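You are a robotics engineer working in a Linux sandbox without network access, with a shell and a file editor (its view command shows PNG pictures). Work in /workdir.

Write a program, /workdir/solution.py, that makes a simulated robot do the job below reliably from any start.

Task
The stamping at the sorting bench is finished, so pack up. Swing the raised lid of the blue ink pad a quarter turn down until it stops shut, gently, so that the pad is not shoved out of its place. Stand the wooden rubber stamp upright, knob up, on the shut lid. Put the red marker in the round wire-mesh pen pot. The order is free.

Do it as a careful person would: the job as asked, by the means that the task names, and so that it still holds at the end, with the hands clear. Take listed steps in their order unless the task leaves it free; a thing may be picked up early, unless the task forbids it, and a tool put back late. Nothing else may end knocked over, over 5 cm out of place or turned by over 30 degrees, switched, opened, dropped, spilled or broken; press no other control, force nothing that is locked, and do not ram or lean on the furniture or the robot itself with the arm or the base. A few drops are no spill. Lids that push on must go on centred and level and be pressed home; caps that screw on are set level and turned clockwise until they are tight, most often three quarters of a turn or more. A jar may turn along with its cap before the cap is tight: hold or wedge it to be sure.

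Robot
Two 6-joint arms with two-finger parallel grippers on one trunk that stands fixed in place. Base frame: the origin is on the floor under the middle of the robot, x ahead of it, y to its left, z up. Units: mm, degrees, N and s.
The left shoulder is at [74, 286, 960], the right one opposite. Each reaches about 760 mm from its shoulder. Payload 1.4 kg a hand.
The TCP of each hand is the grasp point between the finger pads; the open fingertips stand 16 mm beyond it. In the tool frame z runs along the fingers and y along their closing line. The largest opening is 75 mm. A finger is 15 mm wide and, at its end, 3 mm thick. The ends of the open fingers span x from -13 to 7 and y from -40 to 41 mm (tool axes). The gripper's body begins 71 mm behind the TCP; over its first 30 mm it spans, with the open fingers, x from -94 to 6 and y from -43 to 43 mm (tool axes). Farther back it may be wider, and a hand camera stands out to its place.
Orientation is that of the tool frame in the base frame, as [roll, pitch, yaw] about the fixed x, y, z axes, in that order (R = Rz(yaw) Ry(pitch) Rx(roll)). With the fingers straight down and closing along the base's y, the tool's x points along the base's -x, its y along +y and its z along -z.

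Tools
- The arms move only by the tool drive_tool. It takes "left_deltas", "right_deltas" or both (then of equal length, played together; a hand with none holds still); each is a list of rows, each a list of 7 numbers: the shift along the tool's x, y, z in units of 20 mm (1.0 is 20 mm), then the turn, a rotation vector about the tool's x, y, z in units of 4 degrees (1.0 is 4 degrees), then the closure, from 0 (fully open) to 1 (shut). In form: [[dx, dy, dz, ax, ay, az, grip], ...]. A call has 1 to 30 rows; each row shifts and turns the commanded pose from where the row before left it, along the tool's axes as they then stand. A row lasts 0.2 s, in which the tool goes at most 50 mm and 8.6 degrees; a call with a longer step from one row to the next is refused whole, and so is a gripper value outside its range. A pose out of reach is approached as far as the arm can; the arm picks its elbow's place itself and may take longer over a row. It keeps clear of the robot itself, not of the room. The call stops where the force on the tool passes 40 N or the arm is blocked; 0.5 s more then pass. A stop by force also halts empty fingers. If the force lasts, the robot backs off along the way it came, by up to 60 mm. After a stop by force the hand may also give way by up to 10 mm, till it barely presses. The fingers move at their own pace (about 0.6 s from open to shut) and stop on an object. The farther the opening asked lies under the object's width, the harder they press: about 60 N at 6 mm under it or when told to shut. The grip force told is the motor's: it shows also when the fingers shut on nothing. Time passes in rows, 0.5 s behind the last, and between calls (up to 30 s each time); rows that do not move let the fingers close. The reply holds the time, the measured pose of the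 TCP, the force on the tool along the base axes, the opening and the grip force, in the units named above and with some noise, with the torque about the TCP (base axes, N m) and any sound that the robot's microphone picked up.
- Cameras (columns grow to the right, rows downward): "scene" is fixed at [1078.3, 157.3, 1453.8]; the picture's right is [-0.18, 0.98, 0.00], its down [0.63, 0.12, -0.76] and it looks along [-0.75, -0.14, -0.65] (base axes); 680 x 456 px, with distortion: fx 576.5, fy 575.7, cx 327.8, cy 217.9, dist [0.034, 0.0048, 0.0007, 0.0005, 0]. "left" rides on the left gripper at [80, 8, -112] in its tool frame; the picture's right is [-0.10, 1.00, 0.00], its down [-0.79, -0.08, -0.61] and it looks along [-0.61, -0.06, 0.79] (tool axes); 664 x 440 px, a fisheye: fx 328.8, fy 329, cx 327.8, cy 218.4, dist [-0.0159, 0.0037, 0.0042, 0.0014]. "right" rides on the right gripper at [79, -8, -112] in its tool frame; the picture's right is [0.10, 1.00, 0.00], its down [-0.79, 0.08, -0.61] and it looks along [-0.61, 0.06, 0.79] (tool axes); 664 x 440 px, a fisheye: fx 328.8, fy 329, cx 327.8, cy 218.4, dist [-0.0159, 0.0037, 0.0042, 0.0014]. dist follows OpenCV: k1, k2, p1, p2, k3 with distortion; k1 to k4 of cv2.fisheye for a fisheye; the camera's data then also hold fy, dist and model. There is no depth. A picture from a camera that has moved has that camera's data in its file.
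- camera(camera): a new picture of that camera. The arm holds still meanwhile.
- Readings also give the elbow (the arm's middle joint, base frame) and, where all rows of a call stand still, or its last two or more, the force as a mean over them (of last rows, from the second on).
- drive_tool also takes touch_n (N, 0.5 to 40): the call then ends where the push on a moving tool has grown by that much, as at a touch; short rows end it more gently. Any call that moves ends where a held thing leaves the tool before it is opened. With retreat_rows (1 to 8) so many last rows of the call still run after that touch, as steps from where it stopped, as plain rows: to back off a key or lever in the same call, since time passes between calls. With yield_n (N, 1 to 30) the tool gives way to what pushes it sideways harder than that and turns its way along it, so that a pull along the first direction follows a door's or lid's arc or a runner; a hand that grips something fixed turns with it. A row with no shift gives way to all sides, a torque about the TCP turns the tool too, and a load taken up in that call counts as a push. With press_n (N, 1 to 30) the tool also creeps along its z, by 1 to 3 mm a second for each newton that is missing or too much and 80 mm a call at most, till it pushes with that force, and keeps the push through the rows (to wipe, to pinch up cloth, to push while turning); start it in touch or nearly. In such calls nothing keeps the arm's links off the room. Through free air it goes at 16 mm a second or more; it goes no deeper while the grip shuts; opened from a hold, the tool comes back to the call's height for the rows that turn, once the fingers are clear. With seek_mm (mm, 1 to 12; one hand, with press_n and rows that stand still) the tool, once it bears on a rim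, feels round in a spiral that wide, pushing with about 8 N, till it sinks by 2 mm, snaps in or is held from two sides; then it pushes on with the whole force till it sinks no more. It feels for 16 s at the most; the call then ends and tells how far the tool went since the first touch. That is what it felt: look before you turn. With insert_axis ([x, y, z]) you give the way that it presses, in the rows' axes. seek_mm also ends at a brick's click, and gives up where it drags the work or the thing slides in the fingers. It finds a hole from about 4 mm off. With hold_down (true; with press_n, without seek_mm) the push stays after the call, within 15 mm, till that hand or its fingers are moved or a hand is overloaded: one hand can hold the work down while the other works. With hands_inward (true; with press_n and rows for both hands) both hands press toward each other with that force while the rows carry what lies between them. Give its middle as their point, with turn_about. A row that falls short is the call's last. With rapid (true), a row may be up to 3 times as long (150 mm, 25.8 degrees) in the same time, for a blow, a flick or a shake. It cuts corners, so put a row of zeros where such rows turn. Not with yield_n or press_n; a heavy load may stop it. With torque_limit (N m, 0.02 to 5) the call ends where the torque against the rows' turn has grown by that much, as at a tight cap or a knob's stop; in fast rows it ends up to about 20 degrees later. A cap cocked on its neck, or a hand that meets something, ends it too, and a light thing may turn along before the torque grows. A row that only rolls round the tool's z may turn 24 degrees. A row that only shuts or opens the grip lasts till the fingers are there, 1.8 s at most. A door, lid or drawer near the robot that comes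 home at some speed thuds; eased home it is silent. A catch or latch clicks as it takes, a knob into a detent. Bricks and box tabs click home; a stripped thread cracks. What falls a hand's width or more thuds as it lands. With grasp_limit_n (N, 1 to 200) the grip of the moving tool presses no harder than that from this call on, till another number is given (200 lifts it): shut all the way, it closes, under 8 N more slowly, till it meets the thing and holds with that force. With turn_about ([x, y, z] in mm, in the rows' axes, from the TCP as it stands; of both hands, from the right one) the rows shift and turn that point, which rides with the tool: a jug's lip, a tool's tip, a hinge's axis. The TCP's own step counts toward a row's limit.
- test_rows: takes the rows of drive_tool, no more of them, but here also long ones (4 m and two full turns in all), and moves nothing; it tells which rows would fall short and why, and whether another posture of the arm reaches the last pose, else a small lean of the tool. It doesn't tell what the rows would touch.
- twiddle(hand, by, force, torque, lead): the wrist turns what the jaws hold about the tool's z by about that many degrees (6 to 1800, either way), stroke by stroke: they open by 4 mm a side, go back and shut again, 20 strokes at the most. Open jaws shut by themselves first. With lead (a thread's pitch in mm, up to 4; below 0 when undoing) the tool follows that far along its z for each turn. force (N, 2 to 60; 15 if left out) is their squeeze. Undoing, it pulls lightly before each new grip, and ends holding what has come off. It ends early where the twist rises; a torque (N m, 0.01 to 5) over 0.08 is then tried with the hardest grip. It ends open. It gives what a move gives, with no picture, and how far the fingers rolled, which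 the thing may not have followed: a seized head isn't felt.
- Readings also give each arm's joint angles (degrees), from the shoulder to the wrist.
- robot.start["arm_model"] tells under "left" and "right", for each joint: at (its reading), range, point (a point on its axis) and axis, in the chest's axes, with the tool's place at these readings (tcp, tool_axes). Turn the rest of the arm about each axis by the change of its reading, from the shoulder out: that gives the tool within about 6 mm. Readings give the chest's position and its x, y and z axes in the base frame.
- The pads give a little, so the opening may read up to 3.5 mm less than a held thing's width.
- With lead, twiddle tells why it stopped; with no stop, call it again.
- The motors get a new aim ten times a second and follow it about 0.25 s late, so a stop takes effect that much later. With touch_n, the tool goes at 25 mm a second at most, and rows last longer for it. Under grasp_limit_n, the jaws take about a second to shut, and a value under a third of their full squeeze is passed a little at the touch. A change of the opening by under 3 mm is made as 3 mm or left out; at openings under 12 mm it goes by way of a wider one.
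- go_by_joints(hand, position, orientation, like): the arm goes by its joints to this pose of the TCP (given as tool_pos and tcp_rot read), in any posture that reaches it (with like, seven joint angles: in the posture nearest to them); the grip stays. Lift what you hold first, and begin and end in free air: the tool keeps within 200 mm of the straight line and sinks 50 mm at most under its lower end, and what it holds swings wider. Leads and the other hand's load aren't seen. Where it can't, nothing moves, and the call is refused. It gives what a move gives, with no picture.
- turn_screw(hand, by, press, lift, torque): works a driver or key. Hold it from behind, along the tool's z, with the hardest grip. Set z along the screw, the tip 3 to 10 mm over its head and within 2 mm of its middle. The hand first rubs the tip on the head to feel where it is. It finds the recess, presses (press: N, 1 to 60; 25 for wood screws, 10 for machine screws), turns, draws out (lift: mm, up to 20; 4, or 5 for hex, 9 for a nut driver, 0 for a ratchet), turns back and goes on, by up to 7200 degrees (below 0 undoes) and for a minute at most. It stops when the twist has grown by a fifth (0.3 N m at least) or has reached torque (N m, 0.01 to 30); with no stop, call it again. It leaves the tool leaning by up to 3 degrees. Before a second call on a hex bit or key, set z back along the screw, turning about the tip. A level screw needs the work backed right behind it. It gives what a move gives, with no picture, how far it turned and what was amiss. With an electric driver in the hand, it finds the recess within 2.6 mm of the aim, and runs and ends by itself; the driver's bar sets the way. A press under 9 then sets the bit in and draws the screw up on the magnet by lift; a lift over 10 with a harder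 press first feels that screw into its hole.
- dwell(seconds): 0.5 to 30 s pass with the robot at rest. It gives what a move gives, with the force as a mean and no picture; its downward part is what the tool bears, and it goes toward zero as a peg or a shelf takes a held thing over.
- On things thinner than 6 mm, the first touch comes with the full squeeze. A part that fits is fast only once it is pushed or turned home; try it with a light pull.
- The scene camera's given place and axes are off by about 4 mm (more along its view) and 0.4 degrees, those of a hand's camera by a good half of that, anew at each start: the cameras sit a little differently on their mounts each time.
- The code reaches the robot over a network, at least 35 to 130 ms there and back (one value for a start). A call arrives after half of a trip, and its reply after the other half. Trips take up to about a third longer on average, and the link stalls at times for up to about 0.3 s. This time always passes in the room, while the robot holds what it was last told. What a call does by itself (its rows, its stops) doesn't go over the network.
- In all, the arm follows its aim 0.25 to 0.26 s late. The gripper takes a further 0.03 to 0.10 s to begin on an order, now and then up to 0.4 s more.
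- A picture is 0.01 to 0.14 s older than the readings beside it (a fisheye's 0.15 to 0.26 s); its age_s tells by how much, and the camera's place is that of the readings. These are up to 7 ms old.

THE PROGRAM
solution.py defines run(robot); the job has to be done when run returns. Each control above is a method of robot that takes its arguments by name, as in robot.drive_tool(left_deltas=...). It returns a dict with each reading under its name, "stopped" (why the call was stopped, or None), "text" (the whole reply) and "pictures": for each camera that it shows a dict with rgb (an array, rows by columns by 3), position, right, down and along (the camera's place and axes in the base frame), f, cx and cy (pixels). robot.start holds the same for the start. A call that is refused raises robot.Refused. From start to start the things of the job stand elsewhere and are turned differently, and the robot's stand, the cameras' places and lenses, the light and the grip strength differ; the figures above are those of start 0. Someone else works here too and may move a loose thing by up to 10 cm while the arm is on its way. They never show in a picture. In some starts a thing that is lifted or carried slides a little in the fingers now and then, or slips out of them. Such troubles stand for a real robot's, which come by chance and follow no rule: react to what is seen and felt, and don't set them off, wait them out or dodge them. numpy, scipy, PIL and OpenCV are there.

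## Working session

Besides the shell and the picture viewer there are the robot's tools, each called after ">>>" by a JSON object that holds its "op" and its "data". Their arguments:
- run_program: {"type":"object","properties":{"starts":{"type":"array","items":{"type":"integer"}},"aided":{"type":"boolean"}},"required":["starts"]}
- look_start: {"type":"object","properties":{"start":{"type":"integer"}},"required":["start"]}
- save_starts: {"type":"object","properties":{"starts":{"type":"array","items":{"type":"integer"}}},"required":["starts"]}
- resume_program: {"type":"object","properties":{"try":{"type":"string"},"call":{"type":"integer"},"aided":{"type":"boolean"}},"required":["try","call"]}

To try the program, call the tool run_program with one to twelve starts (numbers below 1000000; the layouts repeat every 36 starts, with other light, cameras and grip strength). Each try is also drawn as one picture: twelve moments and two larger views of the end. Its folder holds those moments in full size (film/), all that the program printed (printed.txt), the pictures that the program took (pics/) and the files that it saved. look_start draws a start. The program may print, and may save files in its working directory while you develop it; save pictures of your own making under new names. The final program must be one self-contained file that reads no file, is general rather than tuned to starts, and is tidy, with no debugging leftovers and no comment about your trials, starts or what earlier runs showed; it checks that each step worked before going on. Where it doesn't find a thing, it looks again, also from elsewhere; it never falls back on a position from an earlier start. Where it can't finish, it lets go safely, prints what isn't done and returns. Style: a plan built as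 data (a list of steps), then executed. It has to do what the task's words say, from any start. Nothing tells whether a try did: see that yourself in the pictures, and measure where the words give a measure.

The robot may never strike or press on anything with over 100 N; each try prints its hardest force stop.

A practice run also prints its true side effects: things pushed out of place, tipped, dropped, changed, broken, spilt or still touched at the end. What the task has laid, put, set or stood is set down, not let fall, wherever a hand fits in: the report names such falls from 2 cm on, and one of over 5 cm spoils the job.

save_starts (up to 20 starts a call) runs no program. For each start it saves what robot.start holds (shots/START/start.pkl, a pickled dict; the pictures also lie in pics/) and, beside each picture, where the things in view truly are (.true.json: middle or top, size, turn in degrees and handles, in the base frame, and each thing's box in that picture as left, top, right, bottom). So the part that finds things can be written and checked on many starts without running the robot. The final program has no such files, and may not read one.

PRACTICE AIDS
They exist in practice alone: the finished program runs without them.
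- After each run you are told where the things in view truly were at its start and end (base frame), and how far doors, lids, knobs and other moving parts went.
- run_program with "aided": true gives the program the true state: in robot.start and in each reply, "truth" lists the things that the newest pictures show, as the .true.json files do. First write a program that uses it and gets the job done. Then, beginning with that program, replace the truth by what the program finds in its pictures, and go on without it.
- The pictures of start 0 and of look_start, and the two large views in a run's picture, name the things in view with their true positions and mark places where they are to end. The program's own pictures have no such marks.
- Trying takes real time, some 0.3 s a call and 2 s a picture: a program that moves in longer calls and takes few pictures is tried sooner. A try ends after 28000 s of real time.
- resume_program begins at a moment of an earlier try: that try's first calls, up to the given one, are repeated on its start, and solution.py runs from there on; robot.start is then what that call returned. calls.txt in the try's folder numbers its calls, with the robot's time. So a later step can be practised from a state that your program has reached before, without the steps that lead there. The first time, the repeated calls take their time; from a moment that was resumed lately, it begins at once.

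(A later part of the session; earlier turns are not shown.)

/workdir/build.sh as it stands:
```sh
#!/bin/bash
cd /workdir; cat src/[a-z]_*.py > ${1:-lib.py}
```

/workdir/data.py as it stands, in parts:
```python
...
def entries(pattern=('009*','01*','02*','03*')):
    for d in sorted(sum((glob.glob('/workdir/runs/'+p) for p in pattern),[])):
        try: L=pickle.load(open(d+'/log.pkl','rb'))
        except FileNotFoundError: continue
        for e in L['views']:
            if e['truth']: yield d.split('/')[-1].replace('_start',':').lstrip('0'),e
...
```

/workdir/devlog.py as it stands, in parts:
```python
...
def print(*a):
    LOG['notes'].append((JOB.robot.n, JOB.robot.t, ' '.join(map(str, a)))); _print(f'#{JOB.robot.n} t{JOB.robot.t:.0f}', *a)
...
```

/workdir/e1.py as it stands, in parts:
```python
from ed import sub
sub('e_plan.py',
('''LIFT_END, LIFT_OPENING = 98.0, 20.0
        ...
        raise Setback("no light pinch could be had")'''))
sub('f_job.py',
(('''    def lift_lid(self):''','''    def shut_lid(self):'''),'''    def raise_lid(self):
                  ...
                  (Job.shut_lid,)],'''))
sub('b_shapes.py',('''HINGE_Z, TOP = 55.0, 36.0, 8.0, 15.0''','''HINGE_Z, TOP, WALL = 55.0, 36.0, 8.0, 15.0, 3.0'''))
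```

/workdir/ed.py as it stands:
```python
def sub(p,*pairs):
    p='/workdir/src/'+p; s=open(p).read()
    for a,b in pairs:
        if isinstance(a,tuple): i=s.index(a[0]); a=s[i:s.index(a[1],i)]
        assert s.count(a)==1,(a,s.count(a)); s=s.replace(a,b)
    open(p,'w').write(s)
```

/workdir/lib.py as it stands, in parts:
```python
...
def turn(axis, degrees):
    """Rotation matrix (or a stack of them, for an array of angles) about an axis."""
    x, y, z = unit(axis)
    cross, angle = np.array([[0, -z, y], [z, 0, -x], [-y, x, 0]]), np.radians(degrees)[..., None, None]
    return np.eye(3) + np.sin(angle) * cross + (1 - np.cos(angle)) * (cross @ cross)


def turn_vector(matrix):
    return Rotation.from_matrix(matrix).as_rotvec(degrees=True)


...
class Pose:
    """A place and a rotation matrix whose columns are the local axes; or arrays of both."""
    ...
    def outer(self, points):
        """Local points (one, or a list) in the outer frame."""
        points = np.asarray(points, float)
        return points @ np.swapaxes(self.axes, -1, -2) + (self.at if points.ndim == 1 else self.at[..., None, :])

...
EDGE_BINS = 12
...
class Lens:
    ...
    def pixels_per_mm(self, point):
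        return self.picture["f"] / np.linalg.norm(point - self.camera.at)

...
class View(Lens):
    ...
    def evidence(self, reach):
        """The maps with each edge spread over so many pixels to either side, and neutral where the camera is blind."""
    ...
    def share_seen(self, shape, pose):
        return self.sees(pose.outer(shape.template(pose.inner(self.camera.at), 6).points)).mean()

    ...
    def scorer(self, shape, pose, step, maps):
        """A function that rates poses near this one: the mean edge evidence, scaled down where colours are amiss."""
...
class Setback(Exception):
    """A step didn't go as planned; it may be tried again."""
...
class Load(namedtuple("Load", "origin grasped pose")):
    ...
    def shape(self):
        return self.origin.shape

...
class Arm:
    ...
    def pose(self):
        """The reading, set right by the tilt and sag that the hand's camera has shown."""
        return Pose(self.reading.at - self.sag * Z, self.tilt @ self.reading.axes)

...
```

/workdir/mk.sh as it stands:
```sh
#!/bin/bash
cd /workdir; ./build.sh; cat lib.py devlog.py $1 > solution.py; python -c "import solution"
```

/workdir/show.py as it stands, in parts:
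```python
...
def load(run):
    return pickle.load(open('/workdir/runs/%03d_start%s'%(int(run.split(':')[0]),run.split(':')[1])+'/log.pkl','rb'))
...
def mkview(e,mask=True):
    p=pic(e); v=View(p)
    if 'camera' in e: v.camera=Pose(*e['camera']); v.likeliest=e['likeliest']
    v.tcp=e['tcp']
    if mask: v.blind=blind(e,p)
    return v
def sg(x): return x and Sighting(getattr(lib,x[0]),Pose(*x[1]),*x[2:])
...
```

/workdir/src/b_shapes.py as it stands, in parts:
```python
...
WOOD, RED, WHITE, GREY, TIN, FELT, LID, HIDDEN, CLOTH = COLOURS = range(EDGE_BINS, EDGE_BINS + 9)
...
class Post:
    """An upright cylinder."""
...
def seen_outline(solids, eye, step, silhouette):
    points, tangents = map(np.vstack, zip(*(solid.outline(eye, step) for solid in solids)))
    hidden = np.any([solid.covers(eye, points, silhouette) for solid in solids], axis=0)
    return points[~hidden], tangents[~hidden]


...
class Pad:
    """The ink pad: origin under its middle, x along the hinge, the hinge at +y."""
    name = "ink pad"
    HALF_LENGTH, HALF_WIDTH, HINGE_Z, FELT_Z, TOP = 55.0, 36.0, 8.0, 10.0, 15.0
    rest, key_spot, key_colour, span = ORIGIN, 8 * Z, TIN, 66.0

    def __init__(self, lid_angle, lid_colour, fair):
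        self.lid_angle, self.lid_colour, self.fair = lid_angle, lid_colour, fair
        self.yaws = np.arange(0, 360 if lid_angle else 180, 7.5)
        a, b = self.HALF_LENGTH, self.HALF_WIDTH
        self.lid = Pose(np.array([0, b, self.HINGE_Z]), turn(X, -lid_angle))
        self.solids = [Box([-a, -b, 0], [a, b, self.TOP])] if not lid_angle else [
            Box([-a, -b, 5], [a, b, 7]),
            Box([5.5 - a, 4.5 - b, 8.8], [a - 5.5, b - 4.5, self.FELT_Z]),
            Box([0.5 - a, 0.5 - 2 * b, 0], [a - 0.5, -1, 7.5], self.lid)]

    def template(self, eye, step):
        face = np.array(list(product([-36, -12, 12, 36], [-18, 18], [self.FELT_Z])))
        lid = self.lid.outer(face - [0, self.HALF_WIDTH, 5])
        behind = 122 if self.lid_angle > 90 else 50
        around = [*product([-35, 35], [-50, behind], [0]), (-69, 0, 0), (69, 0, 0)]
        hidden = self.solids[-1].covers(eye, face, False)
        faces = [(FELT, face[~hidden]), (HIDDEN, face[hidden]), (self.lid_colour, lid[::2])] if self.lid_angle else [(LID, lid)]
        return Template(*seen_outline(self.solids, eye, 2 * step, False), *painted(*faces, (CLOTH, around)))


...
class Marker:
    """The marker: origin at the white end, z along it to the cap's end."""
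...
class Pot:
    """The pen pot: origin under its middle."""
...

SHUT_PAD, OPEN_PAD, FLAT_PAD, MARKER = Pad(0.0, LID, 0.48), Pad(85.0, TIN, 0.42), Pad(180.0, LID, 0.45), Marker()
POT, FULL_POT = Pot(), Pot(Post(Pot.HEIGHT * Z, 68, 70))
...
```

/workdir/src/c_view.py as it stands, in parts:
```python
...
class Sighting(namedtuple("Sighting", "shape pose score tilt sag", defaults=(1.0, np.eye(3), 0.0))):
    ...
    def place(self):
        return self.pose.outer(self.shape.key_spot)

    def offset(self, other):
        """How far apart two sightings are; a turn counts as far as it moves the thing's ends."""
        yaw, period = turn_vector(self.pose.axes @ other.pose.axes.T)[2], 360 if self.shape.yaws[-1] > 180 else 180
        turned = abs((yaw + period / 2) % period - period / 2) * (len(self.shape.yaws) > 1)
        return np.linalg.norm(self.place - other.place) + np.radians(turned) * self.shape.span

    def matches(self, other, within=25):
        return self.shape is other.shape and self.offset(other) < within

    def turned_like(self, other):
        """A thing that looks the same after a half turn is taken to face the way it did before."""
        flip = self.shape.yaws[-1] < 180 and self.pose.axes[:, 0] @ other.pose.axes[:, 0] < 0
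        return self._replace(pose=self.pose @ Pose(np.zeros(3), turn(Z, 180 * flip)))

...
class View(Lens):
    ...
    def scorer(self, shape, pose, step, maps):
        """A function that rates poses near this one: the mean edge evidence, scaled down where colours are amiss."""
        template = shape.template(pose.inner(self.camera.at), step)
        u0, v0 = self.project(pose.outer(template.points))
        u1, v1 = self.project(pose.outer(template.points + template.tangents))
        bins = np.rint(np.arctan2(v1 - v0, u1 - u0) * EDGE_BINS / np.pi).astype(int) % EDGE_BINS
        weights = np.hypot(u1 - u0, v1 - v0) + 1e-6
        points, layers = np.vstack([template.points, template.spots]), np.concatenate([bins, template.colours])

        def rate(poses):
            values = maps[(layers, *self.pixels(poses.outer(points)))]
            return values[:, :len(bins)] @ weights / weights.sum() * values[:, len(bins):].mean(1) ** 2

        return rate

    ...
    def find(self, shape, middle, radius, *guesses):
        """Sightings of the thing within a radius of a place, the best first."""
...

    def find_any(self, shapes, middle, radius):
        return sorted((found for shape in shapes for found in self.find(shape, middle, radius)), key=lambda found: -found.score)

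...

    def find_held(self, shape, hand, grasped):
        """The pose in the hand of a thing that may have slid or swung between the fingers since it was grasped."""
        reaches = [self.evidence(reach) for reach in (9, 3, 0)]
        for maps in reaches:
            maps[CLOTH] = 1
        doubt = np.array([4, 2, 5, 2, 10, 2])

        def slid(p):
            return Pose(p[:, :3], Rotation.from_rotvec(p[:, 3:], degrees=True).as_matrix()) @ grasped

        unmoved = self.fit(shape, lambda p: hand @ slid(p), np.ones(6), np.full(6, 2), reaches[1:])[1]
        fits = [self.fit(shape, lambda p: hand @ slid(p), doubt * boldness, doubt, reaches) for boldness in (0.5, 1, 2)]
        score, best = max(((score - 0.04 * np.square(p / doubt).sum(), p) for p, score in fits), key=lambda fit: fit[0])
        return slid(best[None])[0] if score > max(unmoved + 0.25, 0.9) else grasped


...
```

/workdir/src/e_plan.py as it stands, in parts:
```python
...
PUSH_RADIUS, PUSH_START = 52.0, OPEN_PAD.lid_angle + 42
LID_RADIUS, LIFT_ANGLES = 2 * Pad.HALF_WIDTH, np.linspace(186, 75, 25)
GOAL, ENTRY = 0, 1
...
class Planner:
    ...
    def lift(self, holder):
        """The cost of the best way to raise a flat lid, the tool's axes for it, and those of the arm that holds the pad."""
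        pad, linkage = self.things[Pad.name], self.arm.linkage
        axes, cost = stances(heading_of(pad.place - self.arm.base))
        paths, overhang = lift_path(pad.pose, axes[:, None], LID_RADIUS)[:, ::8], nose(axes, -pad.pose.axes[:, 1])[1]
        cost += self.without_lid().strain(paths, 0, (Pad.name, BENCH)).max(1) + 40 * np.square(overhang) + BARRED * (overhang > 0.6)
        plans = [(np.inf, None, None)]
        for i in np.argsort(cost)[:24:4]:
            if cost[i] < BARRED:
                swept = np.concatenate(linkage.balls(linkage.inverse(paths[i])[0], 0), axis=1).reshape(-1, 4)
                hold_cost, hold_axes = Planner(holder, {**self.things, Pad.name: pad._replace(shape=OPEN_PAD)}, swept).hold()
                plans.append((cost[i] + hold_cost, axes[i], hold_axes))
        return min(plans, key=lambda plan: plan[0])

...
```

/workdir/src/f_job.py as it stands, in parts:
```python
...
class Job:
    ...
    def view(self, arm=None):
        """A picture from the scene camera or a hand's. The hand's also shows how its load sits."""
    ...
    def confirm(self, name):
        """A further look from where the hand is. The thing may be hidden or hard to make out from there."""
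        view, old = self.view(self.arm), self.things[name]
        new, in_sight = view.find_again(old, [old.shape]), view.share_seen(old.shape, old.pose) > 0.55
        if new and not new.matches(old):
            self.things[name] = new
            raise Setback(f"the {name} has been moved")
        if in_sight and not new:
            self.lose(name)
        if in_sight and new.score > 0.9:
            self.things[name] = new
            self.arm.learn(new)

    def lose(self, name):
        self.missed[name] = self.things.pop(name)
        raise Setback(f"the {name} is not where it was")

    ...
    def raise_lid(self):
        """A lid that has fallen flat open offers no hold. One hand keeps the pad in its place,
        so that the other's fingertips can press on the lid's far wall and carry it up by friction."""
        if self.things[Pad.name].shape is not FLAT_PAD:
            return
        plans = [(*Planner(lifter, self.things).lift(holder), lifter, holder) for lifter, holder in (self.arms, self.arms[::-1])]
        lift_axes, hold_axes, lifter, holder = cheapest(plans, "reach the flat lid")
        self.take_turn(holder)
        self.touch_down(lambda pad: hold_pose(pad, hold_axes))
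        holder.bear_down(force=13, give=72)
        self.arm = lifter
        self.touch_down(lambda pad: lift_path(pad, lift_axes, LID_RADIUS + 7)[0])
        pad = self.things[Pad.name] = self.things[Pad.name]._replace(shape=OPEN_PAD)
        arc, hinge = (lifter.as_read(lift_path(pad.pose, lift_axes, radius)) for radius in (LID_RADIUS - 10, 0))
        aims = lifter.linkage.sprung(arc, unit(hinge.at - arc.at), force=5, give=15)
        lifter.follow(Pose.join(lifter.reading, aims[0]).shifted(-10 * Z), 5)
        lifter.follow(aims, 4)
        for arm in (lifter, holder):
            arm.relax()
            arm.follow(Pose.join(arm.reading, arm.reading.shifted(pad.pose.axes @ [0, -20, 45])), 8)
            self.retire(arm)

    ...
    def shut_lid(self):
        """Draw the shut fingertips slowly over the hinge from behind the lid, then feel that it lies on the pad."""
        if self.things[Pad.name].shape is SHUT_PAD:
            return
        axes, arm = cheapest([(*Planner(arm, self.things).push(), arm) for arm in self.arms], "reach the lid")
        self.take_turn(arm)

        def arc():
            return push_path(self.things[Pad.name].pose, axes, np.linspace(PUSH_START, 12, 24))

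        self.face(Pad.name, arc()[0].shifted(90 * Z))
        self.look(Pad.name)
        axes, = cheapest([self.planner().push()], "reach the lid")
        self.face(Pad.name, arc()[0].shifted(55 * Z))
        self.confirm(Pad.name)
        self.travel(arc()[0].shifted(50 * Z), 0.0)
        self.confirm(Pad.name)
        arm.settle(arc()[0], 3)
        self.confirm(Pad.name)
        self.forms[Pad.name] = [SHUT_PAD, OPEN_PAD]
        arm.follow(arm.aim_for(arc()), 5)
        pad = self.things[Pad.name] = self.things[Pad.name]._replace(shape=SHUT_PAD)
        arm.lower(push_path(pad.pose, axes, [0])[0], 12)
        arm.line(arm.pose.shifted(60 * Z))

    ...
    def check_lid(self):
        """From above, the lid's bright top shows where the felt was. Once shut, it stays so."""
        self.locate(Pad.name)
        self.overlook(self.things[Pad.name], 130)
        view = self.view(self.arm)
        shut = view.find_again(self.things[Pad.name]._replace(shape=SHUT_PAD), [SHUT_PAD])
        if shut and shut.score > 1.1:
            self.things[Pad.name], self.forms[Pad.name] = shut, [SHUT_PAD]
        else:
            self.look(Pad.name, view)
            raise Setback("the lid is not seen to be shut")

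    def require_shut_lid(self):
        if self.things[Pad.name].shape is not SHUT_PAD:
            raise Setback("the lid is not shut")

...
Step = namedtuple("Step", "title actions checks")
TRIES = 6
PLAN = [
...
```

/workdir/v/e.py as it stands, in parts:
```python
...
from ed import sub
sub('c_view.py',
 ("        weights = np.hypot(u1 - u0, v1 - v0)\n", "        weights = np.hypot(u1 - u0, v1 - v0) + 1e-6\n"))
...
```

```bash
cd /workdir; export OMP_NUM_THREADS=1 OPENBLAS_NUM_THREADS=1; python show.py 36:15 finds | cut -c1-220; python show.py 36:9 finds | cut -c1-220;  python show.py 36:9 moves 51 94 | grep -v lower | cut -c1-200; python show.py 36:15 views "[13,23]"; cat v/b2.out
```

```text
11 left touch_down/look again FLAT_PAD share 0.92 -> ('FLAT_PAD', [354, -380, 728], 0.74, 'tilt', 2.5, 'sag', 5.6) off 5 {'FLAT_PAD': 0.74} 
13 left touch_down/confirm again FLAT_PAD share 0.8 -> None off None {'FLAT_PAD': 0.29} 
21 left touch_down/look again FLAT_PAD share 0.92 -> ('FLAT_PAD', [354, -380, 728], 0.75, 'tilt', 0.8, 'sag', 0.0) off 5 {'FLAT_PAD': 0.75} 
23 left touch_down/confirm again FLAT_PAD share 0.8 -> None off None {'FLAT_PAD': 0.34} 
10 right touch_down/look again FLAT_PAD share 1.0 -> ('FLAT_PAD', [496, -90, 728], 1.72, 'tilt', 3.3, 'sag', -4.7) off 6 {'FLAT_PAD': 1.72} 
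12 right touch_down/confirm again FLAT_PAD share 0.97 -> ('FLAT_PAD', [499, -94, 728], 1.87, 'tilt', 0.2, 'sag', -2.6) off 4 {'FLAT_PAD': 1.87} 
26 left touch_down/look again FLAT_PAD share 0.93 -> ('FLAT_PAD', [508, -90, 728], 1.25, 'tilt', 1.6, 'sag', -5.7) off 11 {'FLAT_PAD': 1.25} 
28 left touch_down/confirm again FLAT_PAD share 0.64 -> ('FLAT_PAD', [513, -88, 728], 1.21, 'tilt', 1.0, 'sag', -4.6) off 6 {'FLAT_PAD': 1.21} 
53 right touch_down/look again FLAT_PAD share 1.0 -> ('FLAT_PAD', [503, -84, 728], 1.17, 'tilt', 2.8, 'sag', -5.2) off 10 {'FLAT_PAD': 1.17} 
55 right touch_down/confirm again FLAT_PAD share 0.85 -> ('FLAT_PAD', [505, -92, 728], 1.65, 'tilt', 2.8, 'sag', -2.0) off 9 {'FLAT_PAD': 1.65} 
69 left touch_down/look again FLAT_PAD share 0.93 -> ('FLAT_PAD', [511, -92, 728], 1.25, 'tilt', 2.0, 'sag', -3.5) off 6 {'FLAT_PAD': 1.25} 
71 left touch_down/confirm again FLAT_PAD share 0.64 -> ('FLAT_PAD', [512, -90, 728], 1.12, 'tilt', 0.7, 'sag', 1.8) off 3 {'FLAT_PAD': 1.12} 
52 120.5 r 17 touch_down/face/travel [410.8, -137.0, 842.0] lag [-2.5, -2.7, 0.2] 0.5 F [-4, -2, 2] w 75.1  
54 124.2 r 5 raise_lid/touch_down/travel [495.7, -108.1, 790.6] lag [-0.7, -1.2, 4.0] 0.3 F [-6, -2, 2] w 0.0  
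56 128.3 r 3 raise_lid/touch_down/settle [500.4, -112.1, 761.6] lag [0.9, 1.9, 6.1] 0.6 F [-5, 0, 3] w 0.0  
57 129.1 r 1 raise_lid/touch_down/settle [499.6, -115.1, 759.1] lag [1.6, 2.2, 5.6] 0.7 F [-3, 0, 3] w 0.0  
67 140.0 r 13 attempt/do/raise_lid [497.9, -113.4, 735.8] lag [53.5, 28.3, 53.9] 14.0 F [0, -1, 13] w 0.0  
68 145.1 l 22 touch_down/face/travel [435.9, -8.2, 839.5] lag [0.6, 0.9, 3.1] 0.2 F [1, 0, 0] w 75.1  
70 148.8 l 4 raise_lid/touch_down/travel [499.3, 29.9, 786.4] lag [-2.4, -0.7, 3.5] 0.3 F [-7, 2, 1] w 0.0  
72 152.2 l 3 raise_lid/touch_down/settle [502.0, 31.7, 759.8] lag [-2.9, -2.2, 3.8] 0.1 F [-4, 2, 2] w 0.0  
82 163.0 l 11 attempt/do/raise_lid [505.4, 20.9, 738.4] lag [-0.8, 18.3, 3.0] 3.3 F [2, 2, 3] w 0.0  
83 169.6 l 30 attempt/do/raise_lid [504.3, -50.3, 797.1] lag [2.2, 0.2, 4.2] 0.8 F [-6, 5, 1] w 0.0  
84 170.4 l 1 attempt/do/raise_lid [504.3, -52.3, 797.4] lag [1.8, 0.3, 4.8] 0.9 F [-7, 6, 1] w 0.0  
85 172.8 l 9 attempt/do/raise_lid [506.7, -72.2, 847.8] lag [1.1, 0.1, 5.4] 0.7 F [-6, 5, 0] w 0.0  
86 178.5 l 25 raise_lid/retire/travel [233.0, 504.7, 1020.2] lag [-0.8, -2.1, -0.7] 0.5 F [-1, -4, -3] w 74.5  
87 182.0 r 14 attempt/do/raise_lid [500.4, -111.8, 738.5] lag [2.5, 1.6, 2.7] 0.9 F [-3, 0, -1] w 0.0  
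88 184.4 r 9 attempt/do/raise_lid [500.4, -130.3, 777.4] lag [-1.3, 1.5, -6.1] 0.5 F [-1, 0, -2] w 0.0  
89 186.6 r 8 raise_lid/retire/withdraw [498.3, -131.6, 847.0] lag [-3.4, 0.2, -8.5] 1.0 F [4, 2, -3] w 0.0  
90 191.1 r 19 raise_lid/retire/travel [234.9, -504.6, 1012.4] lag [1.2, 2.2, -1.0] 0.3 F [-1, 3, -4] w 75.1  
[13, 23]
```

View /workdir/v/s.png

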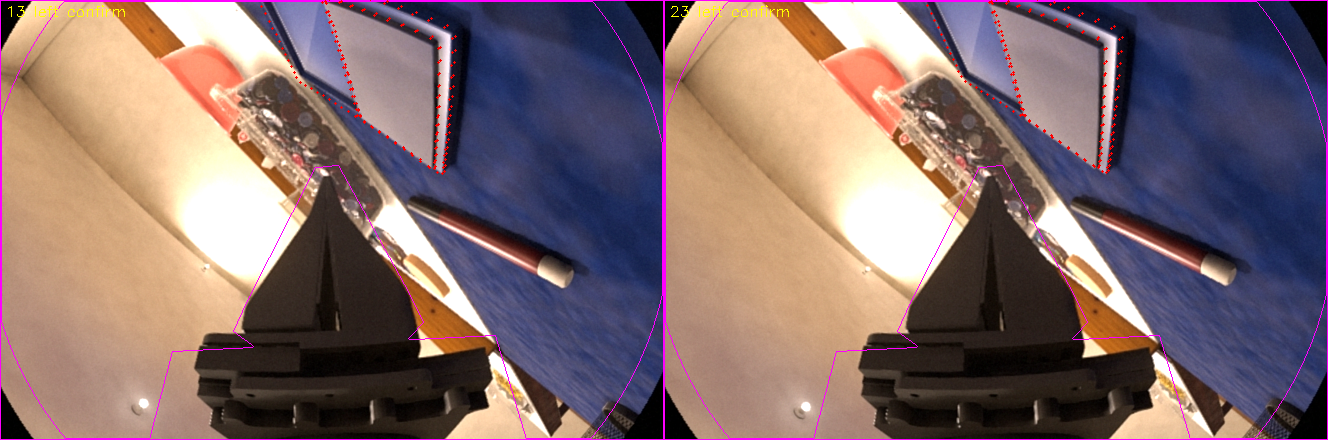

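```bash
cd /workdir; for i in $(seq 1 56); do [ -f v/b2_a.pkl ] && break; sleep 10; done; cat v/b2.out; ls v/b2_a.pkl
```

```text
/workdir/lib.py:456: RuntimeWarning: invalid value encountered in divide
  return values[:, :len(bins)] @ weights / weights.sum() * values[:, len(bins):].mean(1) ** 2
ls: cannot access 'v/b2_a.pkl': No such file or directory
```

```bash
cd /workdir; python - <<'E'
from ed import sub
sub('c_view.py', ("v1 - v0) + 1e-6\n", "v1 - v0)\n"))
sub('b_shapes.py', ("    return points[~hidden], tangents[~hidden]\n", "    shown = ~hidden | hidden.all()\n    return points[shown], tangents[shown]\n"))
E
for i in $(seq 1 56); do [ -f v/b2_a.pkl ] && break; sleep 10; done; cat v/b2.out; ls v/b2_a.pkl
```

```text
/workdir/lib.py:456: RuntimeWarning: invalid value encountered in divide
  return values[:, :len(bins)] @ weights / weights.sum() * values[:, len(bins):].mean(1) ** 2
644
v/b2_a.pkl
```

```bash
cd /workdir; cat > v/a2.py <<'E'
import pickle, numpy as np, sys
R=pickle.load(open(f'/workdir/v/b2_{sys.argv[1]}.pkl','rb')); N=['OPEN','SHUT','FLAT']
for r in R:
    lim=25 if r['scene'] else 45
    r['pos']=max([s[0] for s in r['F'][r['true']] if s[2]<lim and s[0]==s[0]],default=0)
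    r['best']=[max([s[0] for s in F if s[0]==s[0]],default=0) for F in r['F']]
    r['el']=np.degrees(np.arctan2(r['eye'][2],np.hypot(*r['eye'][:2])))
    r['bad']=max([s[0] for s in r['F'][r['true']] if s[1]>45 and s[0]==s[0]],default=0)
for scene in (1,0):
  for t in range(3):
    Q=[r for r in R if r['scene']==scene and r['true']==t]
    if not Q: continue
    P=lambda v,q: np.percentile(v,q).round(2).tolist()
    print('scene' if scene else 'hand',N[t],len(Q),'pos',P([r['pos'] for r in Q],[0,2,10,50]),'| others',[(N[k],P([r['best'][k] for r in Q],[50,90,98,100]),'margin',P([r['pos']-r['best'][k] for r in Q],[0,2,10])) for k in range(3) if k!=t],'far',P([r['bad'] for r in Q],[90,100]))
    for r in sorted(Q,key=lambda r:r['pos']-max([b for k,b in enumerate(r['best']) if k!=t]+[0.8]))[:5]:
        print('     ',r['key'],r['n'],r['where'][-2:],'el',round(r['el']),'share',round(r['share'],2),'pos',round(r['pos'],2),np.round(r['best'],2))
Q=[r for r in R if not r['scene']]
for lo,hi in ((0,20),(20,30),(30,40),(40,50),(50,65),(65,91)):
    v=[r['pos'] for r in Q if lo<=r['el']<hi]
    if v: print(lo,hi,len(v),np.percentile(v,[0,10,50]).round(2))
E
python v/a2.py a
```

```text
scene OPEN 61 pos [1.01, 1.06, 1.1, 1.61] | others [('SHUT', [0.29, 0.61, 1.16, 1.31], 'margin', [-0.09, -0.08, 0.45]), ('FLAT', [0.64, 1.14, 1.39, 1.43], 'margin', [0.41, 0.42, 0.61])] far [0.0, 0.0]
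      s:18 0 ['shot'] el 49 share 1.0 pos 1.22 [1.22 1.31 0.18]
      9:7 3 ['run', '_survey'] el 56 share 1.0 pos 1.08 [1.08 1.16 0.08]
      s:7 0 ['shot'] el 56 share 1.0 pos 1.07 [1.07 1.14 0.07]
      s:23 0 ['shot'] el 47 share 1.0 pos 1.1 [1.1  0.91 0.11]
      11:32 3 ['do', 'locate'] el 52 share 1.0 pos 1.01 [1.01 0.16 0.16]
scene SHUT 115 pos [0.0, 0.29, 0.8, 1.4] | others [('OPEN', [0.34, 0.57, 0.61, 0.62], 'margin', [-0.17, 0.01, 0.38]), ('FLAT', [0.13, 0.35, 0.5, 0.55], 'margin', [-0.06, 0.14, 0.61])] far [0.0, 0.44]
      9:3 71 ['run', 'carry'] el 43 share 1.0 pos 0 [0.17 0.04 0.06]
      9:1 107 ['run', 'carry'] el 49 share 1.0 pos 0.2 [0.22 0.2  0.06]
      9:1 119 ['run', 'carry'] el 49 share 1.0 pos 0.29 [0.28 0.29 0.01]
      9:6 96 ['run', 'carry'] el 48 share 0.96 pos 0.29 [0.17 0.34 0.22]
      9:3 96 ['run', 'carry'] el 43 share 1.0 pos 0.36 [0.31 0.36 0.2 ]
scene FLAT 19 pos [0.0, 0.36, 1.08, 1.24] | others [('OPEN', [1.26, 1.36, 1.37, 1.37], 'margin', [-0.67, -0.48, -0.15]), ('SHUT', [0.88, 1.14, 1.15, 1.16], 'margin', [-0.86, -0.52, 0.1])] far [0.0, 0.0]
      11:15 40 ['set_down', 'glance'] el 38 share 0.59 pos 0 [0.67 0.86 0.67]
      18:19 51 [] el 58 share 1.0 pos 1.11 [1.26 0.87 1.11]
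      32:19 47 [] el 58 share 1.0 pos 1.22 [1.37 1.11 1.22]
      29:19 53 [] el 59 share 1.0 pos 1.22 [1.34 0.87 1.22]
      17:19 39 [] el 59 share 1.0 pos 1.14 [1.26 1.01 1.14]
hand OPEN 80 pos [0.75, 0.96, 1.13, 1.56] | others [('SHUT', [0.46, 0.79, 0.94, 1.25], 'margin', [-0.23, 0.4, 0.58]), ('FLAT', [0.7, 1.25, 1.38, 1.55], 'margin', [0.35, 0.36, 0.44])] far [0.69, 0.99]
      11:17 10 ['shut_lid', 'confirm'] el 50 share 0.75 pos 0.75 [0.75 0.98 0.19]
      11:21 11 ['shut_lid', 'confirm'] el 36 share 0.82 pos 0.9 [0.9  0.46 0.04]
      11:21 5 ['shut_lid', 'look'] el 47 share 1.0 pos 1.0 [1.   0.15 0.05]
      11:16 11 ['shut_lid', 'confirm'] el 44 share 0.84 pos 1.04 [1.04 0.36 0.11]
      11:22 12 ['shut_lid', 'confirm'] el 39 share 0.83 pos 1.07 [1.07 0.21 0.07]
hand SHUT 220 pos [0.0, 0.0, 0.84, 1.56] | others [('OPEN', [0.62, 0.92, 1.04, 2.32], 'margin', [-1.35, -0.48, 0.21]), ('FLAT', [0.3, 0.62, 0.81, 1.51], 'margin', [-0.79, -0.27, 0.48])] far [1.01, 1.71]
      10:12 128 ['pick', 'confirm'] el 14 share 0.57 pos 0 [1.35 1.71 0.79]
      9:1 55 ['carry', 'pick'] el 34 share 1.0 pos 0 [0.48 0.66 0.09]
      9:7 96 ['run', 'carry'] el 65 share 0.96 pos 0 [0.63 0.08 0.04]
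      11:10 95 ['pick', 'confirm'] el 19 share 0.69 pos 0 [0.47 0.29 0.79]
      11:14 32 ['pick', 'confirm'] el 13 share 0.58 pos 0 [0.17 0.59 0.61]
hand FLAT 149 pos [0.0, 0.68, 0.89, 1.32] | others [('OPEN', [1.01, 1.3, 1.48, 1.82], 'margin', [-0.71, -0.21, -0.01]), ('SHUT', [1.42, 1.7, 1.81, 1.87], 'margin', [-0.83, -0.75, -0.45])] far [0.0, 0.62]
      18:19 35 [] el 43 share 0.56 pos 0.72 [0.64 1.55 0.72]
      11:15 37 ['pick', 'confirm'] el 24 share 0.9 pos 0 [0.   0.75 0.52]
      11:19 40 ['pick', 'confirm'] el 15 share 0.95 pos 0 [0.28 0.28 0.54]
      18:19 33 [] el 36 share 0.57 pos 0.74 [0.36 1.52 0.74]
      18:19 31 [] el 32 share 0.56 pos 0.73 [0.45 1.5  0.73]
0 20 18 [0.   0.   1.42]
20 30 70 [0.   0.88 1.48]
30 40 94 [0.   0.97 1.38]
40 50 102 [0.68 1.12 1.38]
50 65 112 [0.05 1.06 1.58]
65 91 53 [0.   1.03 1.46]
```

```bash
cd /workdir; export OMP_NUM_THREADS=1 OPENBLAS_NUM_THREADS=1; ./build.sh; cat > v/t3.py <<'E'
import sys; sys.path.insert(0,'/workdir')
from data import *
from multiprocessing import Pool
def one(x):
    key,e=x; f=e['finds'][0]; old=sg(f['old']); v=mkview(e); v.camera=Pose(*f['camera']); out=[]
    rng=np.random.default_rng(e['n'])
    for mm in (2.5,4):
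        maps=v.evidence(min(mm*v.pixels_per_mm(old.place),14)); maps[EDGE_BINS:]=1
        sc=lambda P: float(v.scorer(old.shape,P,3.5,maps)(P[None])[0])
        negs=[]
        for k in range(6):
            P=Pose(old.pose.at+turn(Z,rng.uniform(0,360))@X*rng.uniform(50,100),old.pose.axes)
            if v.share_seen(old.shape,P)>0.55: negs.append(sc(P))
        out.append((sc(old.pose),negs))
    return key,e['n'],f['old'][0],f['new'] and f['new'][2],f['offset'],f['share'],out
if __name__=='__main__':
    E=[(k,e) for k,e in entries(('011*','034*','035*','036*')) if e['where'][-1:]==['confirm'] and e['finds'] and e['finds'][0]['share']>0.55]
    R=Pool(2).map(one,E,4)
    for sh in sorted({r[2] for r in R}):
        Q=[r for r in R if r[2]==sh and r[3] and r[4]<25]
        for j in (0,1):
            if Q: print(sh,len(Q),'pos',np.percentile([r[6][j][0] for r in Q],[0,10,50]).round(2),'neg',np.percentile(sum((r[6][j][1] for r in Q),[]),[50,90,100]).round(2))
    for r in R:
        if not r[3] or r[4]>=25: print(r[:6],[round(o[0],2) for o in r[6]])
E
python v/t3.py
```

```text
FLAT_PAD 26 pos [0.58 0.65 0.71] neg [0.27 0.39 0.72]
FLAT_PAD 26 pos [0.68 0.71 0.78] neg [0.34 0.5  0.81]
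MARKER 39 pos [0.36 0.5  0.75] neg [0.24 0.4  0.58]
MARKER 39 pos [0.57 0.66 0.82] neg [0.3  0.51 0.67]
OPEN_PAD 33 pos [0.62 0.66 0.73] neg [0.24 0.34 0.45]
OPEN_PAD 33 pos [0.68 0.72 0.8 ] neg [0.3  0.4  0.51]
SHUT_PAD 23 pos [0.48 0.54 0.69] neg [0.25 0.39 0.48]
SHUT_PAD 23 pos [0.59 0.62 0.74] neg [0.31 0.46 0.82]
STAMP 36 pos [0.59 0.8  0.87] neg [0.26 0.35 0.43]
STAMP 36 pos [0.75 0.86 0.9 ] neg [0.33 0.41 0.53]
('11:15', 14, 'OPEN_PAD', 1.0586581786641083, 159.22136449973365, 0.7655172413793103) [0.31, 0.35]
('11:19', 15, 'OPEN_PAD', None, None, 0.6896551724137931) [0.29, 0.34]
('11:24', 31, 'MARKER', 2.0047040685774786, 42.47775715310114, 1.0) [0.44, 0.57]
('36:15', 13, 'FLAT_PAD', None, None, 0.8) [0.87, 0.89]
('36:15', 23, 'FLAT_PAD', None, None, 0.8) [0.84, 0.87]
```

```bash
cd /workdir; export OMP_NUM_THREADS=1 OPENBLAS_NUM_THREADS=1; cat > v/e.py <<'E'
import sys; sys.path.insert(0,'/workdir')
from ed import sub
sub('b_shapes.py', ("Pad(180.0, LID, 0.45)", "Pad(180.0, LID, 0.40)"))
sub('c_view.py',
 (("    def find_any(self", "    def find_held"), '''    def find_any(self, shapes, middle, radius, *guesses):
        """The same for any of several forms. The lid of a flat pad is not to be taken for a shut pad."""
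        found = [new for shape in shapes for new in self.find(shape, middle, radius, *guesses)]
        lids = [new.pose.outer(LID_RADIUS * Y) for new in found if new.shape is FLAT_PAD and new.score > 0.9]
        found = [new for new in found if not (new.shape is SHUT_PAD and any(np.linalg.norm(new.place - lid) < 90 for lid in lids))]
        return sorted(found, key=lambda new: -new.score)

    def find_again(self, old, shapes):
        """The best sighting near an earlier one, or None. It takes less to believe that the thing has stayed."""
        guess = (*old.place[:2], turn_vector(old.pose.axes @ old.shape.rest.axes.T)[2])
        found = [new.turned_like(old) for new in self.find_any(shapes, old.place, 130, guess)]
        found = [new for new in found if new.score > (0.35 if new.matches(old) else 1)]
        return max(found, key=lambda new: new.score + 0.3 * (new.offset(old) < 25), default=None)

    def shows_outline(self, old):
        """Whether a thing's edges are where they were, whatever glare does to its colours."""
        maps = self.evidence(min(4 * self.pixels_per_mm(old.place), 14))
        maps[EDGE_BINS:] = 1
        return self.scorer(old.shape, old.pose, 3.5, maps)(old.pose[None])[0] > 0.62

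'''))
sub('b_shapes.py', ("SHUT_PAD, OPEN_PAD, FLAT_PAD, MARKER = Pad(0.0, LID, 0.48), Pad(85.0, TIN, 0.42), Pad(180.0, LID, 0.40), Marker()\nPOT, FULL_POT = Pot(), Pot(Post(Pot.HEIGHT * Z, 68, 70))\n",
  "SHUT_PAD, OPEN_PAD, FLAT_PAD = PAD_FORMS = Pad(0.0, LID, 0.48), Pad(85.0, TIN, 0.42), Pad(180.0, LID, 0.40)\nMARKER, POT, FULL_POT = Marker(), Pot(), Pot(Post(Pot.HEIGHT * Z, 68, 70))\n"),
  ("    HALF_LENGTH, HALF_WIDTH, HINGE_Z, FELT_Z, TOP = 55.0, 36.0, 8.0, 10.0, 15.0\n", "    HALF_LENGTH, HALF_WIDTH, WIDTH, HINGE_Z, FELT_Z, TOP = 55.0, 36.0, 72.0, 8.0, 10.0, 15.0\n"))
sub('c_view.py', ("LID_RADIUS * Y", "Pad.WIDTH * Y"))
sub('e_plan.py', ("LID_RADIUS, LIFT_ANGLES = 2 * Pad.HALF_WIDTH, np.linspace(186, 75, 25)", "LIFT_ANGLES = np.linspace(186, 75, 25)"), ("axes[:, None], LID_RADIUS)", "axes[:, None], Pad.WIDTH)"))
sub('f_job.py', ("LID_RADIUS + 7", "Pad.WIDTH + 7"), ("LID_RADIUS - 10", "Pad.WIDTH - 10"),
 ("        if in_sight and not new:\n            self.lose(name)\n        if in_sight and new.score > 0.9:\n",
  "        if in_sight and not new and not view.shows_outline(old):\n            self.lose(name)\n        if in_sight and new and new.score > 0.9:\n"),
 ("        self.forms[Pad.name] = [SHUT_PAD, OPEN_PAD]\n", ""),
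 ("        if self.things[Pad.name].shape is not FLAT_PAD:\n", "        self.forms[Pad.name] = PAD_FORMS\n        if self.things[Pad.name].shape is not FLAT_PAD:\n"),
 (("        view = self.view(self.arm)\n        shut = view", "    def require_shut_lid"), '''        view = self.view(self.arm)
        pad = view.find_again(self.things[Pad.name], PAD_FORMS)
        if pad is None:
            self.lose(Pad.name)
        self.things[Pad.name] = pad
        if pad.shape is not SHUT_PAD or pad.score < 1.1:
            raise Setback("the lid is not seen to be shut")
        self.forms[Pad.name] = [SHUT_PAD]

'''))
E
python v/e.py; ./build.sh; grep -n "Pad.name" src/f_job.py | sed -n 1,60p
```

```text
157:        self.forms[Pad.name] = PAD_FORMS
158:        if self.things[Pad.name].shape is not FLAT_PAD:
167:        pad = self.things[Pad.name] = self.things[Pad.name]._replace(shape=OPEN_PAD)
182:            return beside(self.things[Pad.name].pose)
184:        self.face(Pad.name, spot().shifted(100 * Z))
185:        self.look(Pad.name)
187:        self.confirm(Pad.name)
196:        if self.things[Pad.name].shape is SHUT_PAD:
202:            return push_path(self.things[Pad.name].pose, axes, np.linspace(PUSH_START, 12, 24))
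204:        self.face(Pad.name, arc()[0].shifted(90 * Z))
205:        self.look(Pad.name)
207:        self.face(Pad.name, arc()[0].shifted(55 * Z))
208:        self.confirm(Pad.name)
210:        self.confirm(Pad.name)
212:        self.confirm(Pad.name)
214:        pad = self.things[Pad.name] = self.things[Pad.name]._replace(shape=SHUT_PAD)
314:        self.locate(Pad.name)
315:        self.overlook(self.things[Pad.name], 130)
317:        pad = view.find_again(self.things[Pad.name], PAD_FORMS)
319:            self.lose(Pad.name)
320:        self.things[Pad.name] = pad
323:        self.forms[Pad.name] = [SHUT_PAD]
326:        if self.things[Pad.name].shape is not SHUT_PAD:
345:            pad = self.things[Pad.name]
353:                        self.things[Stamp.name], self.things[Pad.name] = stamp, pad
383:         actions=[(Job.locate, Pad.name, Pot.name, Marker.name, Stamp.name),
394:         actions=[(Job.locate, Pad.name, Stamp.name),
```

```bash
cd /workdir; python - <<'E'
from ed import sub
sub('f_job.py',
 ("        self.arm = lifter\n", "        self.arm, self.forms[Pad.name] = lifter, [FLAT_PAD]\n"),
 ("        pad = self.things[Pad.name] = self.things[Pad.name]._replace(shape=OPEN_PAD)\n", "        pad = self.things[Pad.name] = self.things[Pad.name]._replace(shape=OPEN_PAD)\n        self.forms[Pad.name] = PAD_FORMS\n"),
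 ("TRIES = 6", "TRIES = 7"))
E
./mk.sh
```

```text
(no output)
```

>>> {"op": "run_program", "data": {"starts": [14,15,19,20,24,32], "aided": true}}

```text
start 14: the program ran to its end; ended at 240 s after 130 calls; force stops 0; side effects: none; picture: runs/037_start14/film.png
truly, at the start (base frame, mm): ink pad lid middle [537.0, -284.0, 764.0], turned to 85.0 degrees (shut 0.0, open 180.0); rubber stamp middle [377.0, -172.0, 759.0], turned 3.0 degrees; ink pad middle [538.0, -245.0, 726.0], turned 179.0 degrees; red marker middle [515.0, 55.0, 727.0], turned -90.0 degrees; pen pot middle [356.0, 122.0, 769.0], turned -130.0 degrees
truly, at the end (base frame, mm): ink pad lid middle [537.0, -245.0, 733.0], turned to -0.0 degrees (shut 0.0, open 180.0); rubber stamp middle [535.0, -249.0, 775.0], turned -23.0 degrees; ink pad middle [537.0, -245.0, 726.0], turned 179.0 degrees; red marker middle [361.0, 125.0, 814.0], turned -81.0 degrees; pen pot middle [356.0, 122.0, 769.0], turned -130.0 degrees
truly, parts that move: ink pad lid turns from 0 (shut) to 180 (open) degrees: 85 at the start, -0 to 85 on the way, -0 at the end; large catalogue cover turns from 0 (shut) to 178 (open) degrees: -0 at the start, -0 to -0 on the way, -0 at the end
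#27 t74 setback: there is no free way to take the red marker
#27 t74 setback: the marker is not in the pot
#130 t240 All done.

start 15: the program ran to its end; ended at 205 s after 124 calls; force stops 0; side effects: none; picture: runs/037_start15/film.png
truly, at the start (base frame, mm): ink pad lid middle [357.0, -416.0, 764.0], turned to 85.0 degrees (shut 0.0, open 180.0); rubber stamp middle [264.0, -460.0, 759.0], turned 74.0 degrees; ink pad middle [353.0, -377.0, 726.0], turned -173.0 degrees; red marker middle [438.0, -290.0, 727.0], turned -135.0 degrees; pen pot middle [499.0, -8.0, 769.0], turned -156.0 degrees; marker cap middle [485.0, -337.0, 727.0], turned -135.0 degrees; oblong clear tub middle [559.0, -501.0, 754.0], turned -137.0 degrees; oblong transfer offcut middle [370.0, -691.0, 725.0], its own corners [[377.0, -663.0, 724.0], [342.0, -701.0, 724.0], [362.0, -720.0, 724.0], [398.0, -682.0, 724.0]], 100% lying open; cut-out transfer middle [398.0, -696.0, 725.0], its own corners [[396.0, -659.0, 724.0], [362.0, -695.0, 726.0], [412.0, -718.0, 724.0], [420.0, -709.0, 724.0]], 100% lying open; large black button middle [621.0, -433.0, 730.0], turned -112.0 degrees; pointed transfer offcut middle [372.0, -740.0, 724.0], its own corners [[368.0, -723.0, 724.0], [368.0, -723.0, 724.0], [371.0, -756.0, 724.0], [388.0, -744.0, 724.0]], 100% lying open
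truly, at the end (base frame, mm): ink pad lid middle [353.0, -376.0, 733.0], turned to -0.0 degrees (shut 0.0, open 180.0); rubber stamp middle [362.0, -372.0, 775.0], turned 21.0 degrees; ink pad middle [353.0, -376.0, 726.0], turned -173.0 degrees; red marker middle [484.0, 2.0, 802.0], turned 80.0 degrees; pen pot middle [499.0, -8.0, 769.0], turned -156.0 degrees; oblong transfer offcut middle [370.0, -691.0, 725.0], its own corners [[377.0, -663.0, 724.0], [342.0, -701.0, 724.0], [362.0, -720.0, 724.0], [398.0, -682.0, 724.0]], 100% lying open; cut-out transfer middle [398.0, -696.0, 725.0], its own corners [[396.0, -659.0, 724.0], [362.0, -695.0, 726.0], [412.0, -718.0, 724.0], [420.0, -709.0, 724.0]], 100% lying open; pointed transfer offcut middle [372.0, -740.0, 724.0], its own corners [[368.0, -723.0, 724.0], [368.0, -723.0, 724.0], [371.0, -756.0, 724.0], [388.0, -744.0, 724.0]], 100% lying open; oblong clear tub middle [559.0, -501.0, 754.0], turned -137.0 degrees; blank grey slip middle [212.0, -838.0, 731.0], its own corners [[223.0, -811.0, 730.0], [186.0, -852.0, 730.0], [201.0, -866.0, 730.0], [239.0, -825.0, 729.0]], 100% lying open
truly, parts that move: ink pad lid turns from 0 (shut) to 180 (open) degrees: 85 at the start, -0 to 85 on the way, -0 at the end
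#124 t205 All done.

start 19: the program ran to its end; ended at 238 s after 131 calls; force stops 0; side effects: none; picture: runs/037_start19/film.png
truly, at the start (base frame, mm): ink pad lid middle [500.0, -94.0, 764.0], turned to 85.0 degrees (shut 0.0, open 180.0); rubber stamp middle [351.0, -317.0, 759.0], turned 153.0 degrees; ink pad middle [500.0, -133.0, 726.0], turned 0.0 degrees; red marker middle [515.0, 55.0, 727.0], turned -90.0 degrees; pen pot middle [347.0, 146.0, 769.0], turned 17.0 degrees; marker cap middle [581.0, 55.0, 727.0], turned -90.0 degrees
truly, at the end (base frame, mm): ink pad lid middle [500.0, -133.0, 733.0], turned to -0.0 degrees (shut 0.0, open 180.0); rubber stamp middle [502.0, -133.0, 775.0], turned 165.0 degrees; ink pad middle [500.0, -133.0, 726.0], turned 0.0 degrees; red marker middle [352.0, 172.0, 811.0], turned -94.0 degrees; pen pot middle [347.0, 146.0, 769.0], turned 17.0 degrees
truly, parts that move: ink pad lid turns from 0 (shut) to 180 (open) degrees: 85 at the start, -0 to 85 on the way, -0 at the end
#131 t237 All done.

start 20: the program ran to its end; ended at 205 s after 126 calls; force stops 0; side effects: none; picture: runs/037_start20/film.png
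truly, at the start (base frame, mm): ink pad lid middle [297.0, -400.0, 764.0], turned to 85.0 degrees (shut 0.0, open 180.0); rubber stamp middle [166.0, -522.0, 759.0], turned 46.0 degrees; ink pad middle [277.0, -433.0, 726.0], turned -32.0 degrees; red marker middle [403.0, -325.0, 727.0], turned -135.0 degrees; pen pot middle [453.0, -42.0, 769.0], turned -102.0 degrees; marker cap middle [450.0, -372.0, 727.0], turned -135.0 degrees; oblong clear tub middle [523.0, -536.0, 754.0], turned -137.0 degrees
truly, at the end (base frame, mm): ink pad lid middle [276.0, -434.0, 733.0], turned to -0.0 degrees (shut 0.0, open 180.0); rubber stamp middle [278.0, -435.0, 775.0], turned 133.0 degrees; ink pad middle [276.0, -434.0, 726.0], turned -32.0 degrees; red marker middle [444.0, -36.0, 814.0], turned 94.0 degrees; pen pot middle [453.0, -42.0, 769.0], turned -102.0 degrees; oblong transfer offcut middle [335.0, -727.0, 725.0], its own corners [[342.0, -698.0, 724.0], [307.0, -736.0, 724.0], [327.0, -755.0, 724.0], [363.0, -717.0, 724.0]], 100% lying open; cut-out transfer middle [363.0, -731.0, 725.0], its own corners [[361.0, -695.0, 724.0], [327.0, -730.0, 726.0], [376.0, -753.0, 724.0], [385.0, -744.0, 724.0]], 100% lying open; oblong clear tub middle [523.0, -536.0, 754.0], turned -137.0 degrees; pointed transfer offcut middle [337.0, -776.0, 724.0], its own corners [[333.0, -758.0, 724.0], [333.0, -758.0, 724.0], [335.0, -792.0, 724.0], [352.0, -779.0, 724.0]], 100% lying open
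truly, parts that move: ink pad lid turns from 0 (shut) to 180 (open) degrees: 85 at the start, -0 to 85 on the way, -0 at the end; large catalogue cover turns from 0 (shut) to 178 (open) degrees: -0 at the start, -0 to -0 on the way, -0 at the end
#126 t205 All done.

start 24: the program ran to its end; ended at 236 s after 129 calls; force stops 0; side effects: none; picture: runs/037_start24/film.png
truly, at the start (base frame, mm): ink pad lid middle [565.0, -71.0, 764.0], turned to 85.0 degrees (shut 0.0, open 180.0); rubber stamp middle [440.0, -207.0, 759.0], turned -170.0 degrees; ink pad middle [562.0, -110.0, 726.0], turned -5.0 degrees; red marker middle [615.0, 55.0, 727.0], turned -90.0 degrees; pen pot middle [470.0, 274.0, 769.0], turned -116.0 degrees
truly, at the end (base frame, mm): ink pad lid middle [566.0, -109.0, 733.0], turned to -0.0 degrees (shut 0.0, open 180.0); rubber stamp middle [570.0, -110.0, 775.0], turned 174.0 degrees; ink pad middle [566.0, -109.0, 726.0], turned -5.0 degrees; red marker middle [471.0, 264.0, 803.0], turned -62.0 degrees; pen pot middle [464.0, 280.0, 769.0], turned -111.0 degrees; marker cap middle [450.0, 293.0, 746.0], turned -62.0 degrees
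truly, parts that move: ink pad lid turns from 0 (shut) to 180 (open) degrees: 85 at the start, -0 to 85 on the way, -0 at the end
#31 t81 setback: the red marker has been moved
#32 t84 setback: the marker is not in the pot
#66 t140 setback: the red marker did not come to rest at the right height
#67 t140 setback: there is no free way to move the left hand
#68 t140 setback: there is no free way to move the left hand
#69 t140 setback: there is no free way to move the left hand
#129 t236 All done.

start 32: the program ran to its end; ended at 241 s after 132 calls; force stops 0; side effects: none; picture: runs/037_start32/film.png
truly, at the start (base frame, mm): ink pad lid middle [563.0, -52.0, 764.0], turned to 85.0 degrees (shut 0.0, open 180.0); rubber stamp middle [329.0, -319.0, 759.0], turned 82.0 degrees; ink pad middle [570.0, -90.0, 726.0], turned 10.0 degrees; red marker middle [515.0, 55.0, 727.0], turned -90.0 degrees; pen pot middle [494.0, 213.0, 769.0], turned 12.0 degrees; marker cap middle [581.0, 55.0, 727.0], turned -90.0 degrees
truly, at the end (base frame, mm): ink pad lid middle [572.0, -90.0, 733.0], turned to -0.0 degrees (shut 0.0, open 180.0); rubber stamp middle [575.0, -84.0, 775.0], turned -171.0 degrees; ink pad middle [572.0, -90.0, 726.0], turned 10.0 degrees; red marker middle [486.0, 219.0, 814.0], turned -90.0 degrees; pen pot middle [494.0, 213.0, 769.0], turned 12.0 degrees
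truly, parts that move: ink pad lid turns from 0 (shut) to 180 (open) degrees: 85 at the start, -0 to 85 on the way, -0 at the end; large catalogue cover turns from 0 (shut) to 178 (open) degrees: -0 at the start, -0 to -0 on the way, -0 at the end
#132 t241 All done.
```

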